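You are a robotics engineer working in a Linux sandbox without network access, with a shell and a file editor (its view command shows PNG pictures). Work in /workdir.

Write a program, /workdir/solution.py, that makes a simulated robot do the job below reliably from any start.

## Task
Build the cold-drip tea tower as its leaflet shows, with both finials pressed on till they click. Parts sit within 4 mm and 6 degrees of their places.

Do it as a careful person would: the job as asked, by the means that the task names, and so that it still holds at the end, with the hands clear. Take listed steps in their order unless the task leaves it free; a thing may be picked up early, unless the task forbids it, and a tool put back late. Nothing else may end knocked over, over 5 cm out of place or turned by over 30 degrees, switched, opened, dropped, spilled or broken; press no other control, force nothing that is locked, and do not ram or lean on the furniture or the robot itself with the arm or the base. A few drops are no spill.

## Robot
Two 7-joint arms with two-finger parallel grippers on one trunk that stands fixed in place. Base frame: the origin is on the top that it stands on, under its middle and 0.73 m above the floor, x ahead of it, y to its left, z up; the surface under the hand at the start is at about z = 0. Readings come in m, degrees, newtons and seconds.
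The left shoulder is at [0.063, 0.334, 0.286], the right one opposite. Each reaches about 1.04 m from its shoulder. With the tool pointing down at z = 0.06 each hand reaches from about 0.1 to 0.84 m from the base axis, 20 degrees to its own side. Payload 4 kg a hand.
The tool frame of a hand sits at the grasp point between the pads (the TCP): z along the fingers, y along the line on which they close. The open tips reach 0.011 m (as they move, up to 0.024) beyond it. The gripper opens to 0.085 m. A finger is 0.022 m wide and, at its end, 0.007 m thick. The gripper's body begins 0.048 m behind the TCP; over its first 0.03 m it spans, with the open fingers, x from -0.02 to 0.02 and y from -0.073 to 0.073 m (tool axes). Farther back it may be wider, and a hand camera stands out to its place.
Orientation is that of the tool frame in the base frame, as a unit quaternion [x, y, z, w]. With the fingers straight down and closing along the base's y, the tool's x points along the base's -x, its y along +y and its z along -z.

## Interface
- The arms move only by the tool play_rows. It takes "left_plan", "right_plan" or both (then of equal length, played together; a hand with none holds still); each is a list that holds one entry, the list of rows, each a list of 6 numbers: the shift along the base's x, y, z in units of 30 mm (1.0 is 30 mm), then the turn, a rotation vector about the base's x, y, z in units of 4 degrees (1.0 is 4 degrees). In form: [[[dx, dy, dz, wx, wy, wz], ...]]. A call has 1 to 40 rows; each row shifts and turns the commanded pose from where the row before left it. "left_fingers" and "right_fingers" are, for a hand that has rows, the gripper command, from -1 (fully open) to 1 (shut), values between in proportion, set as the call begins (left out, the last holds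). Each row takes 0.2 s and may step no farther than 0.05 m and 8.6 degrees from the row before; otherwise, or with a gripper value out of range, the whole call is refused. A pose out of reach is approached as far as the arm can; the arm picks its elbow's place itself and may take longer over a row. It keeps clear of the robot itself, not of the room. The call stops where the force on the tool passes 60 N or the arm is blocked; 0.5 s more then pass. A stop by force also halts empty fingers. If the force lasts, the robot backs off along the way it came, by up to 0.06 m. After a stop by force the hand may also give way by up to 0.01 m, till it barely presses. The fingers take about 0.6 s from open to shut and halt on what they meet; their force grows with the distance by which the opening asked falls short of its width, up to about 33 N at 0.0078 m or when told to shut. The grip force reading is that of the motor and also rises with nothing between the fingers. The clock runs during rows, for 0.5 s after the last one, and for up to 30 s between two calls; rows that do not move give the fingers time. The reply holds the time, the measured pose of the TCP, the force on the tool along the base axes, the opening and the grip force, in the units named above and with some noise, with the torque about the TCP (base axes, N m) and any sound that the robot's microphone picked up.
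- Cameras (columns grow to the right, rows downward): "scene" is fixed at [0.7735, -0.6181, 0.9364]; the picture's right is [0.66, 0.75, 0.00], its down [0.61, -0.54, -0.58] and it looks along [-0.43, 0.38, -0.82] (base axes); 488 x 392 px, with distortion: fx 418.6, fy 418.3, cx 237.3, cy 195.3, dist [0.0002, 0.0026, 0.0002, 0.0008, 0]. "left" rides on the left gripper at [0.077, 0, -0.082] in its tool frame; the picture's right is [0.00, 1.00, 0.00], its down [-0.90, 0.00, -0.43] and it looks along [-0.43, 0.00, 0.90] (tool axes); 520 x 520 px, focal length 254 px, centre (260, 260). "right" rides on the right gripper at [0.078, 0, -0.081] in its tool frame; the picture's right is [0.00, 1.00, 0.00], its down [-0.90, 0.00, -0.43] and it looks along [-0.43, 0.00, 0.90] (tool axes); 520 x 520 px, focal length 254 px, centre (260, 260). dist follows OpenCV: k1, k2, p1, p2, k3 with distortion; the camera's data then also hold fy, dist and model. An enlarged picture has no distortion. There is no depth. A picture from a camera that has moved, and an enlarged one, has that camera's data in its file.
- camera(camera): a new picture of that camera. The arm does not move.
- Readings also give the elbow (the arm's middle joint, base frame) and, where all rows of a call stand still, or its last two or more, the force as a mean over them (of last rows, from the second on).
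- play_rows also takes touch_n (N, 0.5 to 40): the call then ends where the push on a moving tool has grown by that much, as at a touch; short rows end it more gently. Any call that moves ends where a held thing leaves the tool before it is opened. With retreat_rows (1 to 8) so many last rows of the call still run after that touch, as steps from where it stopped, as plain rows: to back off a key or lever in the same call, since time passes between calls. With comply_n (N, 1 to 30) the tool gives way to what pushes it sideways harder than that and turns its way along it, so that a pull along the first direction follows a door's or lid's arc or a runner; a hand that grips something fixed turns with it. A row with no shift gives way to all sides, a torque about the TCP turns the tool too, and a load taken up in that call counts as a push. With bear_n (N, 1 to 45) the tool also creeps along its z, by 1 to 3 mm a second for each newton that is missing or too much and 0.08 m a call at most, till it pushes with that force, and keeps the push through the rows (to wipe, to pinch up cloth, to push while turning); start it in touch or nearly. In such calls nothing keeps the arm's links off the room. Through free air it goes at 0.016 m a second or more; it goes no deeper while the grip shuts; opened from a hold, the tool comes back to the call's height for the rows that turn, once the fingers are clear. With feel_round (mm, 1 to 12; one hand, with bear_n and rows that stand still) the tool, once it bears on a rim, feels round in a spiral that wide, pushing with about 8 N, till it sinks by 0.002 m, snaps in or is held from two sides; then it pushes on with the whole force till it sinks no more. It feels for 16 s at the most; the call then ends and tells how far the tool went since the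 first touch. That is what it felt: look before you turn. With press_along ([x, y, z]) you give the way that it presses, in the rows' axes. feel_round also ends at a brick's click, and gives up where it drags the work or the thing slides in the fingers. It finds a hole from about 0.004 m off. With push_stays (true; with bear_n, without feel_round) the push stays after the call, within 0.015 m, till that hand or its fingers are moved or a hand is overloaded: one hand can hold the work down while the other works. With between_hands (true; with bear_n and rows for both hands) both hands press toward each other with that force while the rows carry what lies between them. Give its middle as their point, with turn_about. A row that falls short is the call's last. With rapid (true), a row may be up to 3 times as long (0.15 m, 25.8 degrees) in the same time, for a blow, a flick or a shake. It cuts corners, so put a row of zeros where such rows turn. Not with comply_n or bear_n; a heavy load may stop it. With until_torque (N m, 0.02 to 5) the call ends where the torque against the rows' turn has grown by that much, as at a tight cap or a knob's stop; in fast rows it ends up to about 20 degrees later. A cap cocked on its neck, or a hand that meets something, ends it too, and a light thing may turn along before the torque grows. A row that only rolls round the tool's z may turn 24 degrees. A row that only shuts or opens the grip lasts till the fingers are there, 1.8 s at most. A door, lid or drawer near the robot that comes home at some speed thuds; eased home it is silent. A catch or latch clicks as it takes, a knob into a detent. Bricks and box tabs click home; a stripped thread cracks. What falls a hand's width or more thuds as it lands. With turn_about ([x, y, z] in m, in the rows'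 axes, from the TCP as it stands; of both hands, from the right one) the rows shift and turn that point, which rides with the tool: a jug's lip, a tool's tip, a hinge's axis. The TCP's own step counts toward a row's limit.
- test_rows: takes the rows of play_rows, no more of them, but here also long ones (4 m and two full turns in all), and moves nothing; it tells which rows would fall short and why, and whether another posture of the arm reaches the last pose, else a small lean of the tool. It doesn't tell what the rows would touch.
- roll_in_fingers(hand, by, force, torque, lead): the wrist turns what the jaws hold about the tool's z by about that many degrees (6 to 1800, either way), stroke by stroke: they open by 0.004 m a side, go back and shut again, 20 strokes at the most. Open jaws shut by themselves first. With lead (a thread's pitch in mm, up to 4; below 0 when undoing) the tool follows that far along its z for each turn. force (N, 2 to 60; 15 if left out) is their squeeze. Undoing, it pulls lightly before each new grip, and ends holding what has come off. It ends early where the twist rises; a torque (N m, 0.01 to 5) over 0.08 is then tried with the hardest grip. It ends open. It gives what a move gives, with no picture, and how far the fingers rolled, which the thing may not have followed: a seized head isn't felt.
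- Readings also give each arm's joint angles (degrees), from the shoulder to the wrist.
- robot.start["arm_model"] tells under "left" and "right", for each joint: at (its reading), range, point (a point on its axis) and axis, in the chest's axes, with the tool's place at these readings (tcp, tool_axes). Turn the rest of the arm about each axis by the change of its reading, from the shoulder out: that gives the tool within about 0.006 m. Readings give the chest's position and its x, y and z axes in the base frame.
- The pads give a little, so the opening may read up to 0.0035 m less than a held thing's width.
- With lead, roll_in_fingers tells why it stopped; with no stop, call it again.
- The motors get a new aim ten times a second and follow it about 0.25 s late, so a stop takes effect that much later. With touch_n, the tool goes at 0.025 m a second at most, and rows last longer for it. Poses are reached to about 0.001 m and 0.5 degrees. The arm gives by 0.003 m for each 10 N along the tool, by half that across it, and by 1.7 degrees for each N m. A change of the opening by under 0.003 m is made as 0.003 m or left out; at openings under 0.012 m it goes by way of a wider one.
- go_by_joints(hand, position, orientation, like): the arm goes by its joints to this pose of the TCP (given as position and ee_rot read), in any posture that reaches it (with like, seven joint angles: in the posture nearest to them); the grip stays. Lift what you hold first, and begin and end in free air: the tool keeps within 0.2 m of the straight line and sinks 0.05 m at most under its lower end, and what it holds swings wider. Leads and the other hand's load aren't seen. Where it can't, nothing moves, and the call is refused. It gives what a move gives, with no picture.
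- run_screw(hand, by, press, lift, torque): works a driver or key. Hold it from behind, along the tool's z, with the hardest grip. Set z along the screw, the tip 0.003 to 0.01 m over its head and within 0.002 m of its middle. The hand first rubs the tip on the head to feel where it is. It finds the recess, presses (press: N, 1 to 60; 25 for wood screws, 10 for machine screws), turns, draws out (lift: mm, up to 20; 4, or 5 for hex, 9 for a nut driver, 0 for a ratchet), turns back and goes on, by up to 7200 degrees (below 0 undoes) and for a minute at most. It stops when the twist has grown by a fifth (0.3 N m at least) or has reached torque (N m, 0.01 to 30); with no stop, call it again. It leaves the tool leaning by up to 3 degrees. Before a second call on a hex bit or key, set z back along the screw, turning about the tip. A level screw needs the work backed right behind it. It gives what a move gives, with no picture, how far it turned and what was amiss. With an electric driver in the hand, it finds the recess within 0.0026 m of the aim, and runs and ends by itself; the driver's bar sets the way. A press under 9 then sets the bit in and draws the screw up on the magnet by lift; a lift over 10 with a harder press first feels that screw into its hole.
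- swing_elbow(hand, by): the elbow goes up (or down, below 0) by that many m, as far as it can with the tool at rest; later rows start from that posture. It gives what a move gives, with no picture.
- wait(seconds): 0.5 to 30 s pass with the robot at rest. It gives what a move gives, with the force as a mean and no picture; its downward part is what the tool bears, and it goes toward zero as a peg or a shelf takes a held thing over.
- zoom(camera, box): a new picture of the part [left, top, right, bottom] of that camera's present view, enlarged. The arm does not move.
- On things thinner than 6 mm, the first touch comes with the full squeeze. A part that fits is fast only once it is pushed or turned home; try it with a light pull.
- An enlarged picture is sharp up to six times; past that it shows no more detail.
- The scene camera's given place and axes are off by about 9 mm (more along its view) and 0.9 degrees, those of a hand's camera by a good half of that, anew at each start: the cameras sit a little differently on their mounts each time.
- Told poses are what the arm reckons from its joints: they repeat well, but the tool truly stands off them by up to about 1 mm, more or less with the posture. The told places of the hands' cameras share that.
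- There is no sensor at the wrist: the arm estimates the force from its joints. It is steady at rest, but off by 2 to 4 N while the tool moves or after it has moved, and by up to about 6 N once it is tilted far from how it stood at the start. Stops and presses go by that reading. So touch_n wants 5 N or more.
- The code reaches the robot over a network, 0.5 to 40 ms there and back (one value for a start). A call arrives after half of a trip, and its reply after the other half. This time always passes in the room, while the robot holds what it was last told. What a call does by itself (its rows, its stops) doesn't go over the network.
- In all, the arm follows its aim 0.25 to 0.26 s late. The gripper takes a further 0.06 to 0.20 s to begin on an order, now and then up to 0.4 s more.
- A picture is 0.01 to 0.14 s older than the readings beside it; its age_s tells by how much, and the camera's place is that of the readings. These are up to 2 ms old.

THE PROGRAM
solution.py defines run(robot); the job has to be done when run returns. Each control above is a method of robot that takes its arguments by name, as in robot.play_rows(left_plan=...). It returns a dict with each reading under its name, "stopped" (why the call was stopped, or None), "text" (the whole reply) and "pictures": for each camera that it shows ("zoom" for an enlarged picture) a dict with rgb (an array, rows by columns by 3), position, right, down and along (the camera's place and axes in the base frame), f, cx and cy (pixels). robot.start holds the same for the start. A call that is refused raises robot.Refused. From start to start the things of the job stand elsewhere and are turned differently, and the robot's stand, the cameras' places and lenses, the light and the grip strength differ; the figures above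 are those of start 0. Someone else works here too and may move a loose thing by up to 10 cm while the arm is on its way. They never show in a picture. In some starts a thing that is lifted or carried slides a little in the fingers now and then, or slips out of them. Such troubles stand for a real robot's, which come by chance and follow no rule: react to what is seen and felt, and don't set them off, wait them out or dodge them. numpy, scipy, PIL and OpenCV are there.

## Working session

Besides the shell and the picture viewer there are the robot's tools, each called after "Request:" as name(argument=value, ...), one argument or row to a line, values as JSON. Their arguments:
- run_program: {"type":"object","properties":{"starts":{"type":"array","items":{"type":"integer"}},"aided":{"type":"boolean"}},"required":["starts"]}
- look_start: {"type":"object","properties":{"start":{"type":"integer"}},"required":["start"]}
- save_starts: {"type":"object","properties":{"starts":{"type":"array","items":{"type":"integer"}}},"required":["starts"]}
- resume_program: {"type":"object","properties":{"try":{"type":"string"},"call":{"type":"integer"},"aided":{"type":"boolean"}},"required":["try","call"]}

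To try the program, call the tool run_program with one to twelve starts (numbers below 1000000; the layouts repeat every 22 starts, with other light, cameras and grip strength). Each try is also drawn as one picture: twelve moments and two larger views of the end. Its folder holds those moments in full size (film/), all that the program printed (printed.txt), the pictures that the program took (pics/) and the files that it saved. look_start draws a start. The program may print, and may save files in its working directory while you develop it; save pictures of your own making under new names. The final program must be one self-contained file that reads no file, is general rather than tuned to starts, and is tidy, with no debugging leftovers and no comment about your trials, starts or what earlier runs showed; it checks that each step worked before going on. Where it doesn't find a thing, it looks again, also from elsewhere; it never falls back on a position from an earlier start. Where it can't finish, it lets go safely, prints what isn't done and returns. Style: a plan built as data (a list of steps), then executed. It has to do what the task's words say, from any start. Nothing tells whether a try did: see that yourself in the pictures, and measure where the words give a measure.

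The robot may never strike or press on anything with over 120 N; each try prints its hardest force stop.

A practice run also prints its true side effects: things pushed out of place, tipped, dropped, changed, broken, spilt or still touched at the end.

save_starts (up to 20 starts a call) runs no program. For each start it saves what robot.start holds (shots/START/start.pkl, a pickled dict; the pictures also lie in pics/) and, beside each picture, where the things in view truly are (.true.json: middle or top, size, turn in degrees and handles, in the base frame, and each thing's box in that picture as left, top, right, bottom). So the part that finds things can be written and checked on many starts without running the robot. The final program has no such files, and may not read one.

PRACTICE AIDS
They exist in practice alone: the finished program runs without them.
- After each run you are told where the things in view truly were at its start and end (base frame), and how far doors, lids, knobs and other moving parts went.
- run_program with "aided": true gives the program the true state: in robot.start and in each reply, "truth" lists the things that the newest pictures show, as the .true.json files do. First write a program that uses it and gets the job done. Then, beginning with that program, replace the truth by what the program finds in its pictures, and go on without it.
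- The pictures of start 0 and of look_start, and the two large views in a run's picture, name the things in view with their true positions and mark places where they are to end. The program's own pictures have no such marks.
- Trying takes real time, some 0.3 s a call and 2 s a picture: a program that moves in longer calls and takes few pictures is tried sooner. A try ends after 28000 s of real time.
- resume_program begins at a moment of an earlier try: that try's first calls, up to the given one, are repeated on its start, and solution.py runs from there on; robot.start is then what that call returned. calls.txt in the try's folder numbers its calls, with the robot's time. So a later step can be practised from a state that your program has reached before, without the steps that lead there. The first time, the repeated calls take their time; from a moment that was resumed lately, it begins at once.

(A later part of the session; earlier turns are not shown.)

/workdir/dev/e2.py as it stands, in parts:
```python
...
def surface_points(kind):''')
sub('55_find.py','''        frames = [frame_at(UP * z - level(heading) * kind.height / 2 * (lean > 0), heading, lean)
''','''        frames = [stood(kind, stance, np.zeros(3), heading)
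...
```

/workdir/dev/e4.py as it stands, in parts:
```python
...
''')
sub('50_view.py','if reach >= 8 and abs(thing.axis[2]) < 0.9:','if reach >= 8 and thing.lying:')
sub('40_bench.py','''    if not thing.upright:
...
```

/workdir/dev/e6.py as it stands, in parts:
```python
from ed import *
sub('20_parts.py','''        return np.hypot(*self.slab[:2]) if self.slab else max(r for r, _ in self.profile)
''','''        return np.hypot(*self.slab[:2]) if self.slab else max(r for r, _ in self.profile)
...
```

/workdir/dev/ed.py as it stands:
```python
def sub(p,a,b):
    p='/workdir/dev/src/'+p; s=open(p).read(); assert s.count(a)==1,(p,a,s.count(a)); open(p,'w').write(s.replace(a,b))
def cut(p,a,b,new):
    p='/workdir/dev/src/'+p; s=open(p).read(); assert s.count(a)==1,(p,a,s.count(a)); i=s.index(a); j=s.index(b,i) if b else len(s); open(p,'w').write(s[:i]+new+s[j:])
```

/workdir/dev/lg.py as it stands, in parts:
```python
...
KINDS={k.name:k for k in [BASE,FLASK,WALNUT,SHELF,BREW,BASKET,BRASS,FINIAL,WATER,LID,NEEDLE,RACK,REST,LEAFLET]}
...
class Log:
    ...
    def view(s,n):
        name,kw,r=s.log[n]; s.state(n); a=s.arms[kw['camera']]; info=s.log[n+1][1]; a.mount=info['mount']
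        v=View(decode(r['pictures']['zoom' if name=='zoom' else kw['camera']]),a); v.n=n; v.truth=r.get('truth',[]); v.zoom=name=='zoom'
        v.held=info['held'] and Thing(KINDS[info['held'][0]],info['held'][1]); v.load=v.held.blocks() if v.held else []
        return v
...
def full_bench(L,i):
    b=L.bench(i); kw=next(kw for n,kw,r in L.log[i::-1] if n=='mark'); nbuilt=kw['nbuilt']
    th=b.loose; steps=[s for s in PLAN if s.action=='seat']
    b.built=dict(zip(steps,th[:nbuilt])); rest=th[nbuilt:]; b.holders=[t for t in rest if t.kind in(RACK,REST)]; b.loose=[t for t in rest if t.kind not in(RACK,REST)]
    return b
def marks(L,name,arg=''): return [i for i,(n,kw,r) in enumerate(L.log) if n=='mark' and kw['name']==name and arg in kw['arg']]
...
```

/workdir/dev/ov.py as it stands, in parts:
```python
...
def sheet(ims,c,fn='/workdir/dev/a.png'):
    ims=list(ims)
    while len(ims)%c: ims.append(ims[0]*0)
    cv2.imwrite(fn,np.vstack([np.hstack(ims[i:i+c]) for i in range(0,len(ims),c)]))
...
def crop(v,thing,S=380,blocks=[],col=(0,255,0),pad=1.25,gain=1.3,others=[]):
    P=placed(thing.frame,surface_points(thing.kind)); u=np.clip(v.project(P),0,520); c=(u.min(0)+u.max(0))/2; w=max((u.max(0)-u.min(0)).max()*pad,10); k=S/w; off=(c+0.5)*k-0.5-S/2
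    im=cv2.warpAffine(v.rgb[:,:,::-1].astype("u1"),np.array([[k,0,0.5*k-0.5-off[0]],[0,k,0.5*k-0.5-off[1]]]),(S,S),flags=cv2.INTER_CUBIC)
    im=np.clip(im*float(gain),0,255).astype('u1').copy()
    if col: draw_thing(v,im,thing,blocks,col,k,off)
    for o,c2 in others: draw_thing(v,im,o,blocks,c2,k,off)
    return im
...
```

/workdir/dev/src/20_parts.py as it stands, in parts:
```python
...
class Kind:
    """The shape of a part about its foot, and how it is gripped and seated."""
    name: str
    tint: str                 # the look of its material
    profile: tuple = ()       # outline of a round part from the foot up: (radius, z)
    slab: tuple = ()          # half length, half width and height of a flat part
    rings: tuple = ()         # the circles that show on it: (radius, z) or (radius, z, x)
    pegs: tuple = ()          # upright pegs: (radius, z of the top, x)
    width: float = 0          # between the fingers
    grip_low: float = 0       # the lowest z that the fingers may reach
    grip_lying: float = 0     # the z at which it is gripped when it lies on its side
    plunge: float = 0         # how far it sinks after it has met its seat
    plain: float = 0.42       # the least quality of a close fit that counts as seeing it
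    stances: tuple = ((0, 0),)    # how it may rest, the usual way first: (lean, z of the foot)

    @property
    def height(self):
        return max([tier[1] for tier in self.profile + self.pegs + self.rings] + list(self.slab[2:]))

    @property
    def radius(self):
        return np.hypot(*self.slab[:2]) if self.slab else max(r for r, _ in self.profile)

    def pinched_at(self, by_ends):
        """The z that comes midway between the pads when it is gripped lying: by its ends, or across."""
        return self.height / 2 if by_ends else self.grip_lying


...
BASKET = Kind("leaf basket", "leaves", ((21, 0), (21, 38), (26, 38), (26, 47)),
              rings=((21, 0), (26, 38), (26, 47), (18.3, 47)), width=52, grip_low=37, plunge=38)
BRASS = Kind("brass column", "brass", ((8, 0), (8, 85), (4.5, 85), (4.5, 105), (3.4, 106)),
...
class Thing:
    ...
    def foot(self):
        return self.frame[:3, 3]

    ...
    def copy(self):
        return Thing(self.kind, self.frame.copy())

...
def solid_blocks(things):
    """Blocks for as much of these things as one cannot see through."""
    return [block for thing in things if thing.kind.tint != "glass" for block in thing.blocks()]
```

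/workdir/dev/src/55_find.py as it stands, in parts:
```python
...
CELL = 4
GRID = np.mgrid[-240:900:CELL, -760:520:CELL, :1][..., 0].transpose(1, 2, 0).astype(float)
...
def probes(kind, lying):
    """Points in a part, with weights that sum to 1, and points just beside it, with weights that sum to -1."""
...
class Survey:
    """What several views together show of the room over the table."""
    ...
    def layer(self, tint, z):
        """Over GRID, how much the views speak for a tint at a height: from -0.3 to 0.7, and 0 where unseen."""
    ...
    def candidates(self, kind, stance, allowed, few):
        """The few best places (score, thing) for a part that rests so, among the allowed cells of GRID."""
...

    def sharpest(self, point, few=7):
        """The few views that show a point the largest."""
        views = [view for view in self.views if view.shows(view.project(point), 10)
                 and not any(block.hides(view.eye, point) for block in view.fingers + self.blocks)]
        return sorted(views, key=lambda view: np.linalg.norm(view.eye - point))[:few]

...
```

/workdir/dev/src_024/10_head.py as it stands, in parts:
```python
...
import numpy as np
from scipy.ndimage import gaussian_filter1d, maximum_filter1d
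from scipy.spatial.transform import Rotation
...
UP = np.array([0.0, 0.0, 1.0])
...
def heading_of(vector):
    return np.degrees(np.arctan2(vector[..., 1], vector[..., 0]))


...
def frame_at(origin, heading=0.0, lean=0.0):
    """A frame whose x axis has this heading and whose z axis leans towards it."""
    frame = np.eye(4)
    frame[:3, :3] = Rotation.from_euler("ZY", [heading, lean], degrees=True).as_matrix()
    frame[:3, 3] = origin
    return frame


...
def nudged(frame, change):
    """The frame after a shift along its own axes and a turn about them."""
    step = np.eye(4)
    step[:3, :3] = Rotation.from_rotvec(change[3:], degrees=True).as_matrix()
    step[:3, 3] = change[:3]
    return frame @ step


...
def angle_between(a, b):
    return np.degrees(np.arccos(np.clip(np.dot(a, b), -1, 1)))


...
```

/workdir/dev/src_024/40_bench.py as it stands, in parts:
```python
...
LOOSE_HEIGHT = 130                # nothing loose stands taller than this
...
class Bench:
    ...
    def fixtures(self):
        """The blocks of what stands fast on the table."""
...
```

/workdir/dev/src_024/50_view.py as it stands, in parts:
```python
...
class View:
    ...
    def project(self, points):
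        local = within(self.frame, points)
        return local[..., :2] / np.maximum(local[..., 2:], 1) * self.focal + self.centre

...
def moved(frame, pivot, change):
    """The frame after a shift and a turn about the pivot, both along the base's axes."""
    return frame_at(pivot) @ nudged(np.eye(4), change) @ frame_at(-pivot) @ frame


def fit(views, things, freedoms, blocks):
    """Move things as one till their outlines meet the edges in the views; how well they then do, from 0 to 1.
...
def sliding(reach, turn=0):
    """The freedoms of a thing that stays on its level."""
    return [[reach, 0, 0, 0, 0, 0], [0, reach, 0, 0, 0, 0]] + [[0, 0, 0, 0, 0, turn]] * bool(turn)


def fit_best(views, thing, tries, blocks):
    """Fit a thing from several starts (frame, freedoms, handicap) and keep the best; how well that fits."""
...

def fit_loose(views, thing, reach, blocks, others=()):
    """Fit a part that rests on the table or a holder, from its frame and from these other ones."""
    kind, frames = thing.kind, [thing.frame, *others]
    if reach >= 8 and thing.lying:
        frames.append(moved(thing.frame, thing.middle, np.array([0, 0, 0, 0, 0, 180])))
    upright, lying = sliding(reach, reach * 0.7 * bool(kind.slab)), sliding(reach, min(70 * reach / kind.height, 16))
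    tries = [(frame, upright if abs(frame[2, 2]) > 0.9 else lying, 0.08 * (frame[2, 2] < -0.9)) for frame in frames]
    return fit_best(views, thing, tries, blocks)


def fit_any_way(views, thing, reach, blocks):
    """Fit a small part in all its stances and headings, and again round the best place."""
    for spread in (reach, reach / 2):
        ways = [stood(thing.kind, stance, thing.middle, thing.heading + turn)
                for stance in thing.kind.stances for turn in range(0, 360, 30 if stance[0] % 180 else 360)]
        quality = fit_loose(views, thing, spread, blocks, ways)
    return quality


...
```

```bash
cd /workdir/dev; python - <<'E'
from ed import *
sub('10_head.py','from scipy.ndimage import gaussian_filter1d, maximum_filter1d','from scipy.ndimage import gaussian_filter1d, map_coordinates, maximum_filter1d')
sub('20_parts.py','''    @property
    def heading(self):''','''    @property
    def lean(self):
        return angle_between(self.axis, UP)

    @property
    def tumbled(self):
        """Whether a loose part rests in none of its kind's stances."""
        return all(abs(lean - self.lean) + abs(z - self.foot[2]) > 0.1 for lean, z in self.kind.stances)

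    @property
    def heading(self):''')
sub('20_parts.py','width=52, grip_low=37, plunge=38)','width=52, grip_low=37, grip_lying=42, plunge=38)')
cut('50_view.py','def fit_loose(','def fit_any_way','''def fit_tumbled(views, thing, reach, blocks):
    """Fit a part that may be at any height and have any lean."""
    kind, turn = thing.kind, min(reach * 30 / max(thing.kind.radius, thing.kind.height / 2), 12)
    turns = [[0, 0, 0, *turn * axis] for axis in thing.frame[:3, :3].T[:2 + bool(kind.slab)]]
    quality = fit(views, [thing], sliding(reach) + [[0, 0, reach * 0.6, 0, 0, 0]] + turns, blocks)
    if not kind.slab:
        thing.frame = frame_at(thing.foot, heading_of(thing.axis), thing.lean)
    return quality


def fit_loose(views, thing, reach, blocks, others=()):
    """Fit a part that rests on the table or a holder, from its frame and from these other ones."""
    kind, frames = thing.kind, [thing.frame, *others]
    if reach >= 8 and thing.lying:
        frames.append(moved(thing.frame, thing.middle, np.array([0, 0, 0, 0, 0, 180])))
    upright, lying = sliding(reach, reach * 0.7 * bool(kind.slab)), sliding(reach, min(70 * reach / kind.height, 16))
    tries = [(frame, upright if abs(frame[2, 2]) > 0.9 else lying, 0.08 * (frame[2, 2] < -0.9)) for frame in frames]
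    return fit_best(views, thing, tries, blocks)


''')
sub('55_find.py','''    def sharpest(self''','''    def tumbled(self, thing):
        """Near a thing, the place and attitude (score, thing) that its tint speaks for most."""
        kind, chance = thing.kind, np.random.default_rng(0)
        points, weights = probes(kind, True)
        points = points - UP * kind.height / 2
        volume = np.dstack([self.layer(kind.tint, z) for z in range(0, LOOSE_HEIGHT, 8)])
        middles, turns = np.tile(thing.middle, (1500, 1)), Rotation.identity(1500)
        for shift, turn in zip(np.geomspace(20, 1, 7), np.geomspace(90, 1.5, 7)):
            middles = middles + chance.normal(0, shift, middles.shape)
            turns = Rotation.from_rotvec(chance.normal(0, turn, middles.shape), degrees=True) * turns
            spread = middles[:, None] + points @ turns.as_matrix().transpose(0, 2, 1)
            scores = map_coordinates(volume, ((spread - GRID[0, 0]) / [CELL, CELL, 8]).T, order=1).T @ weights
            best = np.argsort(-scores)[:50].repeat(30)
            middles, turns = middles[best], turns[best]
        frame = frame_at(middles[0])
        frame[:3, :3] = turns[0].as_matrix()
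        return scores.max(), Thing(kind, frame @ frame_at(-UP * kind.height / 2))

    def sharpest(self''')
E
cat > drop_set.py <<'E'
from lg import *
from t17 import survey_views
TN={'flask':'drip flask','shelf':'tower shelf','brew glass':'short brew glass','leaf basket':'leaf basket','finial':'tower finial','water glass':'tall water glass','lid':'tank lid','walnut column':'walnut column','brass column':'brass column','drip needle':'drip needle'}
def cases(g):
    for run in sorted(glob.glob('/workdir/runs/'+g+'/log.pkl')):
        run=run.split('/')[-2]; L=Log(run)
        for i in marks(L,'drop'):
            kw=L.log[i][1]; kind=KINDS[kw['arg']]; j=next((j for j in range(i,len(L.log)) if L.log[j][0]=='dropped'),None)
            if j is None: continue
            b=full_bench(L,i); vs=[]
            for n in L.log[j][1]['views']:
                v=L.view(n); v.arm.datum=L.log[n+1][1]['datum']; v.arm.camera=L.log[n+1][1]['camera']; vs.append(v)
            T={}
            for v in vs:
                for t in v.truth:
                    if t['name']==TN[kind.name]:
                        c=np.array(t['centre'])*1000
                        k=next((k for k in T if np.linalg.norm(np.array(k)-c)<15),tuple(c)); T.setdefault(k,[]).append(t)
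            yield run,i,kind,kw['near'],b,vs,T
E
cat > t36.py <<'E'
from drop_set import *
ims=[]
only=sys.argv[2:]
for run,i,kind,near,b,vs,T in cases(sys.argv[1]):
    if only and kind.name.split()[0] not in only: continue
    known=[t for t in b.loose if not (t.kind is kind and not T)]
    blocks=b.fixtures()+b.base.blocks(); s=Survey(vs,blocks)
    ts=sorted(T.values(),key=lambda ts:np.linalg.norm(np.array(ts[0]['centre'][:2])*1000-near[:2]))
    ts=[t for t in ts if not any(o.kind is kind and np.linalg.norm(o.middle-np.array(t[0]['centre'])*1000)<20 for o in b.loose)]
    if not ts or ts[0][-1]['centre'][2]<0: continue
    t=ts[0][-1]; c=np.array(t['centre'])*1000; allowed=np.linalg.norm(GRID[...,:2]-c[:2],axis=2)<50
    t0=time.time(); C=[x for st in kind.stances for x in s.candidates(kind,st,allowed,1)]
    if not C: print(run,i,kind.name,'no candidate'); continue
    sc,th=max(C,key=lambda x:x[0]); qs=[]
    for _,x in C:
        x=x.copy(); qs.append(fit_loose(s.sharpest(x.middle),x,np.clip(kind.radius/2,8,13),blocks))
    sc2,tu=s.tumbled(th); e0=(tu.middle-c).round(); l0=tu.lean; R=[]
    for f in (tu.frame,nudged(tu.frame,np.array([0,0,kind.height,0,180,0]))):
        x=Thing(kind,f); scr=blocks+solid_blocks(b.holders)
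        for reach in (8,3): q=fit_tumbled(s.sharpest(x.middle),x,reach,scr)
        R.append((q,x))
    q,x=max(R,key=lambda r:r[0])
    print(run[-2:],i,'%-13s'%kind.name,'tilt',t['tilt'],'moving' if ts[0][0]['centre']!=t['centre'] else '','| std %.2f'%sc,np.round(qs,2),'| tum %.2f'%sc2,e0,'%.0f'%l0,'| q %.2f/%.2f'%(q,min(r[0] for r in R)),(x.middle-c).round(1),'lean %.0f'%x.lean,'%.1fs'%(time.time()-t0))
    ims.append(crop(s.sharpest(x.middle)[0] if s.sharpest(x.middle) else vs[0],x,S=260,gain=1.1,pad=1.5))
sheet(ims[:36],6)
E
python t36.py '025*'
```

```text
22 124 flask         tilt 90  | std 0.18 [0.19 0.18] | tum 0.23 [-7. 22. 22.] 21 | q 0.26/0.25 [ 2.9 15.8 18.5] lean 161 1.9s
22 160 shelf         tilt 0  | std 0.59 [0.64 0.33] | tum 0.58 [ 1. -1.  7.] 177 | q 0.69/0.59 [ 1.6  0.7 -1.2] lean 0 2.0s
22 196 brew glass    tilt 90  | std 0.18 [0.28 0.29] | tum 0.19 [-20. -13.  13.] 156 | q 0.28/0.26 [-17.5  -4.4  16.7] lean 156 1.8s
22 232 leaf basket   tilt 0  | std 0.52 [0.66] | tum 0.41 [-1.  1.  6.] 177 | q 0.69/0.40 [ 1.4  1.1 -2.1] lean 2 1.2s
22 269 shelf         tilt 0  | std 0.61 [0.69 0.34] | tum 0.60 [-0.  0. -3.] 1 | q 0.76/0.71 [ 0.9  0.1 -0.7] lean 180 1.9s
22 334 finial        tilt 85  | std 0.55 [0.63 0.44 0.39] | tum 0.56 [2. 1. 1.] 117 | q 0.64/0.50 [ 1.4  1.1 -1.4] lean 86 1.8s
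22 399 finial        tilt 84  | std 0.53 [0.65 0.42 0.31] | tum 0.56 [0. 0. 1.] 111 | q 0.66/0.52 [ 1.1  1.  -1.1] lean 85 1.8s
22 434 water glass   tilt 0  | std 0.43 [0.47 0.24] | tum 0.46 [ 1. -1. 31.] 178 | q 0.35/0.28 [-0.3 -2.6 23.5] lean 175 2.0s
22 470 lid           tilt 0  | std 0.63 [0.65] | tum 0.59 [-1. -1.  2.] 177 | q 0.65/0.64 [-0.3  0.5  6.1] lean 178 1.1s
22 508 walnut column tilt 35  | std 0.34 [0.31 0.31 0.34] | tum 0.40 [ 6. -3. -9.] 29 | q 0.61/0.59 [ 5.8 -1.7 -7.8] lean 144 2.3s
22 543 walnut column tilt 109  | std 0.42 [0.3  0.28 0.41] | tum 0.46 [-20. -10.  10.] 72 | q 0.64/0.52 [-21.3 -11.5   7.4] lean 72 2.3s
22 578 brass column  tilt 90  | std 0.54 [0.62 0.55 0.44] | tum 0.49 [ 1.  1. -3.] 88 | q 0.57/0.54 [ 1.4  0.2 -4.3] lean 88 2.2s
22 613 brass column  tilt 90  | std 0.47 [0.27 0.29 0.44] | tum 0.47 [2. 2. 1.] 95 | q 0.53/0.48 [0.9 8.1 5.2] lean 89 2.3s
22 648 drip needle   tilt 101  | std 0.12 [0.27] | tum 0.09 [-13.  21. -23.] 97 | q 0.39/0.38 [ -7.   10.3 -23.1] lean 101 1.9s
24 123 flask         tilt 90  | std 0.17 [0.17 0.24] | tum 0.20 [ -4. -23.  24.] 20 | q 0.26/0.25 [ -1.1 -12.1  19.9] lean 155 1.8s
24 161 shelf         tilt 0  | std 0.62 [0.72 0.39] | tum 0.62 [ 2. -1. -5.] 5 | q 0.77/0.74 [ 0.2  1.1 -0.7] lean 178 2.0s
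24 197 brew glass    tilt 90  | std 0.20 [0.26 0.45] | tum 0.22 [-20. -13.  16.] 174 | q 0.28/0.25 [-11.4 -13.4  18.8] lean 163 1.9s
24 234 leaf basket   tilt 0  | std 0.47 [0.6] | tum 0.39 [1. 1. 6.] 176 | q 0.61/0.39 [ 0.2  0.6 -0.3] lean 1 1.2s
24 270 shelf         tilt 0  | std 0.60 [0.67 0.35] | tum 0.60 [ 1.  0. -4.] 3 | q 0.74/0.71 [ 0.3  1.  -1.8] lean 177 2.2s
24 340 finial        tilt 84  | std 0.61 [0.72 0.42 0.43] | tum 0.59 [0. 2. 4.] 86 | q 0.73/0.50 [-0.3  0.9 -0.7] lean 84 2.1s
24 405 finial        tilt 84  | std 0.61 [0.53 0.42 0.42] | tum 0.48 [-1.  1. 15.] 119 | q 0.50/0.49 [0.3 1.1 4.5] lean 139 2.0s
24 440 water glass   tilt 0  | std 0.40 [0.5  0.21] | tum 0.42 [-0.  2. 24.] 176 | q 0.37/0.30 [ 2.2  2.3 17.4] lean 176 2.2s
24 477 lid           tilt 0  | std 0.67 [0.71] | tum 0.60 [ 1. -1.  1.] 178 | q 0.75/0.73 [-0.4  0.1  1.6] lean 7 1.2s
24 513 walnut column tilt 90  | std 0.33 [0.65 0.62 0.46] | tum 0.44 [0. 2. 4.] 84 | q 0.71/0.52 [ 1.1  1.5 -1.2] lean 90 2.4s
24 583 brass column  tilt 0  | std 0.58 [0.59 0.56 0.26] | tum 0.48 [-0.  1. -4.] 178 | q 0.79/0.73 [  0.1   1.4 -19.6] lean 180 2.3s
24 618 brass column  tilt 11  | std 0.58 [0.4  0.41 0.24] | tum 0.51 [ 0.  1. -2.] 10 | q 0.72/0.55 [ 0.4  1.  -3.1] lean 10 2.4s
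24 653 drip needle   tilt 1  | std 0.34 [0.59 0.23] | tum 0.19 [10.  4.  5.] 13 | q 0.53/0.36 [3.1 5.5 0.8] lean 6 2.2s
26 129 flask         tilt 0  | std 0.35 [0.4  0.19] | tum 0.33 [-4.  1. 44.] 23 | q 0.26/0.24 [-11.1   0.2  42.1] lean 19 1.9s
26 166 shelf         tilt 0  | std 0.63 [0.66 0.32] | tum 0.62 [-3. -1. -9.] 6 | q 0.69/0.67 [-1.2 -0.3 -0.4] lean 178 1.9s
26 204 brew glass    tilt 0  | std 0.36 [0.53 0.28] | tum 0.39 [-1.  0.  8.] 177 | q 0.54/0.42 [-0.6 -0.7 -1.1] lean 0 1.9s
025_start26 240 leaf basket no candidate
26 277 shelf         tilt 0  | std 0.62 [0.67 0.41] | tum 0.61 [ 1. -3. 12.] 174 | q 0.73/0.68 [-1.1  0.1 -0.8] lean 179 1.9s
26 343 finial        tilt 84  | std 0.51 [0.57 0.35 0.3 ] | tum 0.49 [-2. -0. -2.] 73 | q 0.57/0.43 [-0.9 -0.  -0.7] lean 85 1.9s
26 445 finial        tilt 84  | std 0.57 [0.69 0.3  0.34] | tum 0.56 [ 0. -3.  0.] 114 | q 0.74/0.49 [-0.3 -1.  -1.6] lean 83 2.0s
26 483 water glass   tilt 0  | std 0.42 [0.43 0.22] | tum 0.40 [-3. -2. 19.] 178 | q 0.37/0.31 [-0.3 -0.1 13.7] lean 179 2.0s
26 520 lid           tilt 0  | std 0.66 [0.61] | tum 0.57 [-2. -2.  4.] 175 | q 0.69/0.65 [-0.4 -1.   4.8] lean 179 1.1s
26 556 walnut column tilt 36  | std 0.36 [0.29 0.29 0.26] | tum 0.41 [-6. -3. -8.] 29 | q 0.55/0.52 [ -7.6  -4.8 -14.3] lean 36 2.3s
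26 626 brass column  tilt 90  | std 0.50 [0.53 0.47 0.35] | tum 0.46 [-8. 25. 32.] 3 | q 0.59/0.44 [-7.7 25.7 30.1] lean 0 2.2s
26 661 brass column  tilt 101  | std 0.25 [0.38 0.39 0.37] | tum 0.48 [-1. -2. -6.] 99 | q 0.56/0.42 [-0.3  0.4 -1.2] lean 101 2.2s
26 696 drip needle   tilt 1  | std 0.46 [0.54 0.15] | tum 0.24 [4. 6. 4.] 7 | q 0.51/0.32 [-0.5  3.6  0.8] lean 4 2.1s
28 123 flask         tilt 0  | std 0.36 [0.45 0.22] | tum 0.40 [ 0.  1. 43.] 12 | q 0.30/0.25 [-4.6 10.2 48. ] lean 15 2.1s
28 160 shelf         tilt 0  | std 0.59 [0.61 0.33] | tum 0.58 [1. 0. 5.] 178 | q 0.68/0.64 [-0.4 -0.3 -0.6] lean 179 2.1s
28 197 brew glass    tilt 90  | std 0.18 [0.28 0.27] | tum 0.22 [ -8. -16.  18.] 165 | q 0.30/0.29 [-2.  -9.9 15.2] lean 162 1.9s
025_start28 234 leaf basket no candidate
28 269 shelf         tilt 0  | std 0.58 [0.65 0.37] | tum 0.58 [5. 2. 9.] 169 | q 0.67/0.65 [ 0.6  1.1 -0.5] lean 178 2.1s
28 334 finial        tilt 84  | std 0.61 [0.68 0.48 0.43] | tum 0.57 [-0.  1.  3.] 75 | q 0.68/0.48 [ 0.4  0.6 -0.3] lean 79 2.0s
28 399 finial        tilt 84  | std 0.61 [0.46 0.37 0.34] | tum 0.57 [ 1. -0. -0.] 111 | q 0.49/0.40 [ 0.1 -3.8 -1.2] lean 60 1.9s
28 436 water glass   tilt 90  | std 0.24 [0.21 0.46] | tum 0.25 [ 26. -11.  21.] 15 | q 0.26/0.25 [22.5 -9.6 15.1] lean 19 2.3s
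28 474 lid           tilt 0  | std 0.70 [0.71] | tum 0.63 [-2. -1.  2.] 177 | q 0.76/0.72 [-0.3 -0.4  5.1] lean 178 1.1s
28 509 walnut column tilt 48  | std 0.32 [0.34 0.36 0.36] | tum 0.39 [  8.  25. -14.] 124 | q 0.75/0.53 [  6.3  18.4 -17.2] lean 132 2.5s
28 579 brass column  tilt 90  | std 0.28 [0.31 0.32 0.5 ] | tum 0.48 [ 1. -1. -1.] 87 | q 0.62/0.45 [ 0.4  0.1 -4.7] lean 90 2.5s
28 619 brass column  tilt 90  | std 0.46 [0.29 0.32 0.48] | tum 0.50 [-0.  1.  0.] 90 | q 0.58/0.56 [-0.2  7.   2.4] lean 92 2.3s
28 654 drip needle   tilt 0  | std 0.30 [0.55 0.27] | tum 0.19 [ 6. -6.  5.] 12 | q 0.52/0.32 [ 6.1 -3.1 -1. ] lean 9 2.3s
```

```bash
cd /workdir/dev; python t36.py '025*' flask brew water walnut drip > /dev/null; cat > t37.py <<'E'
from drop_set import *
ims=[]; want=sys.argv[1:]
for run,i,kind,near,b,vs,T in cases('025*'):
    if '%s:%d'%(run[-2:],i) not in want: continue
    ts=sorted(T.values(),key=lambda ts:np.linalg.norm(np.array(ts[0]['centre'][:2])*1000-near[:2])); c=np.array(ts[0][-1]['centre'])*1000
    for v in vs:
        u=v.project(c); k=2.2; M=np.array([[k,0,150-k*u[0]],[0,k,150-k*u[1]]])
        ims.append(cv2.warpAffine(v.rgb[:,:,::-1],M,(300,300),flags=cv2.INTER_CUBIC))
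sheet(ims,4)
E
python t37.py 22:124 22:196 28:436 26:240 22:648
```

```text
(no output)
```

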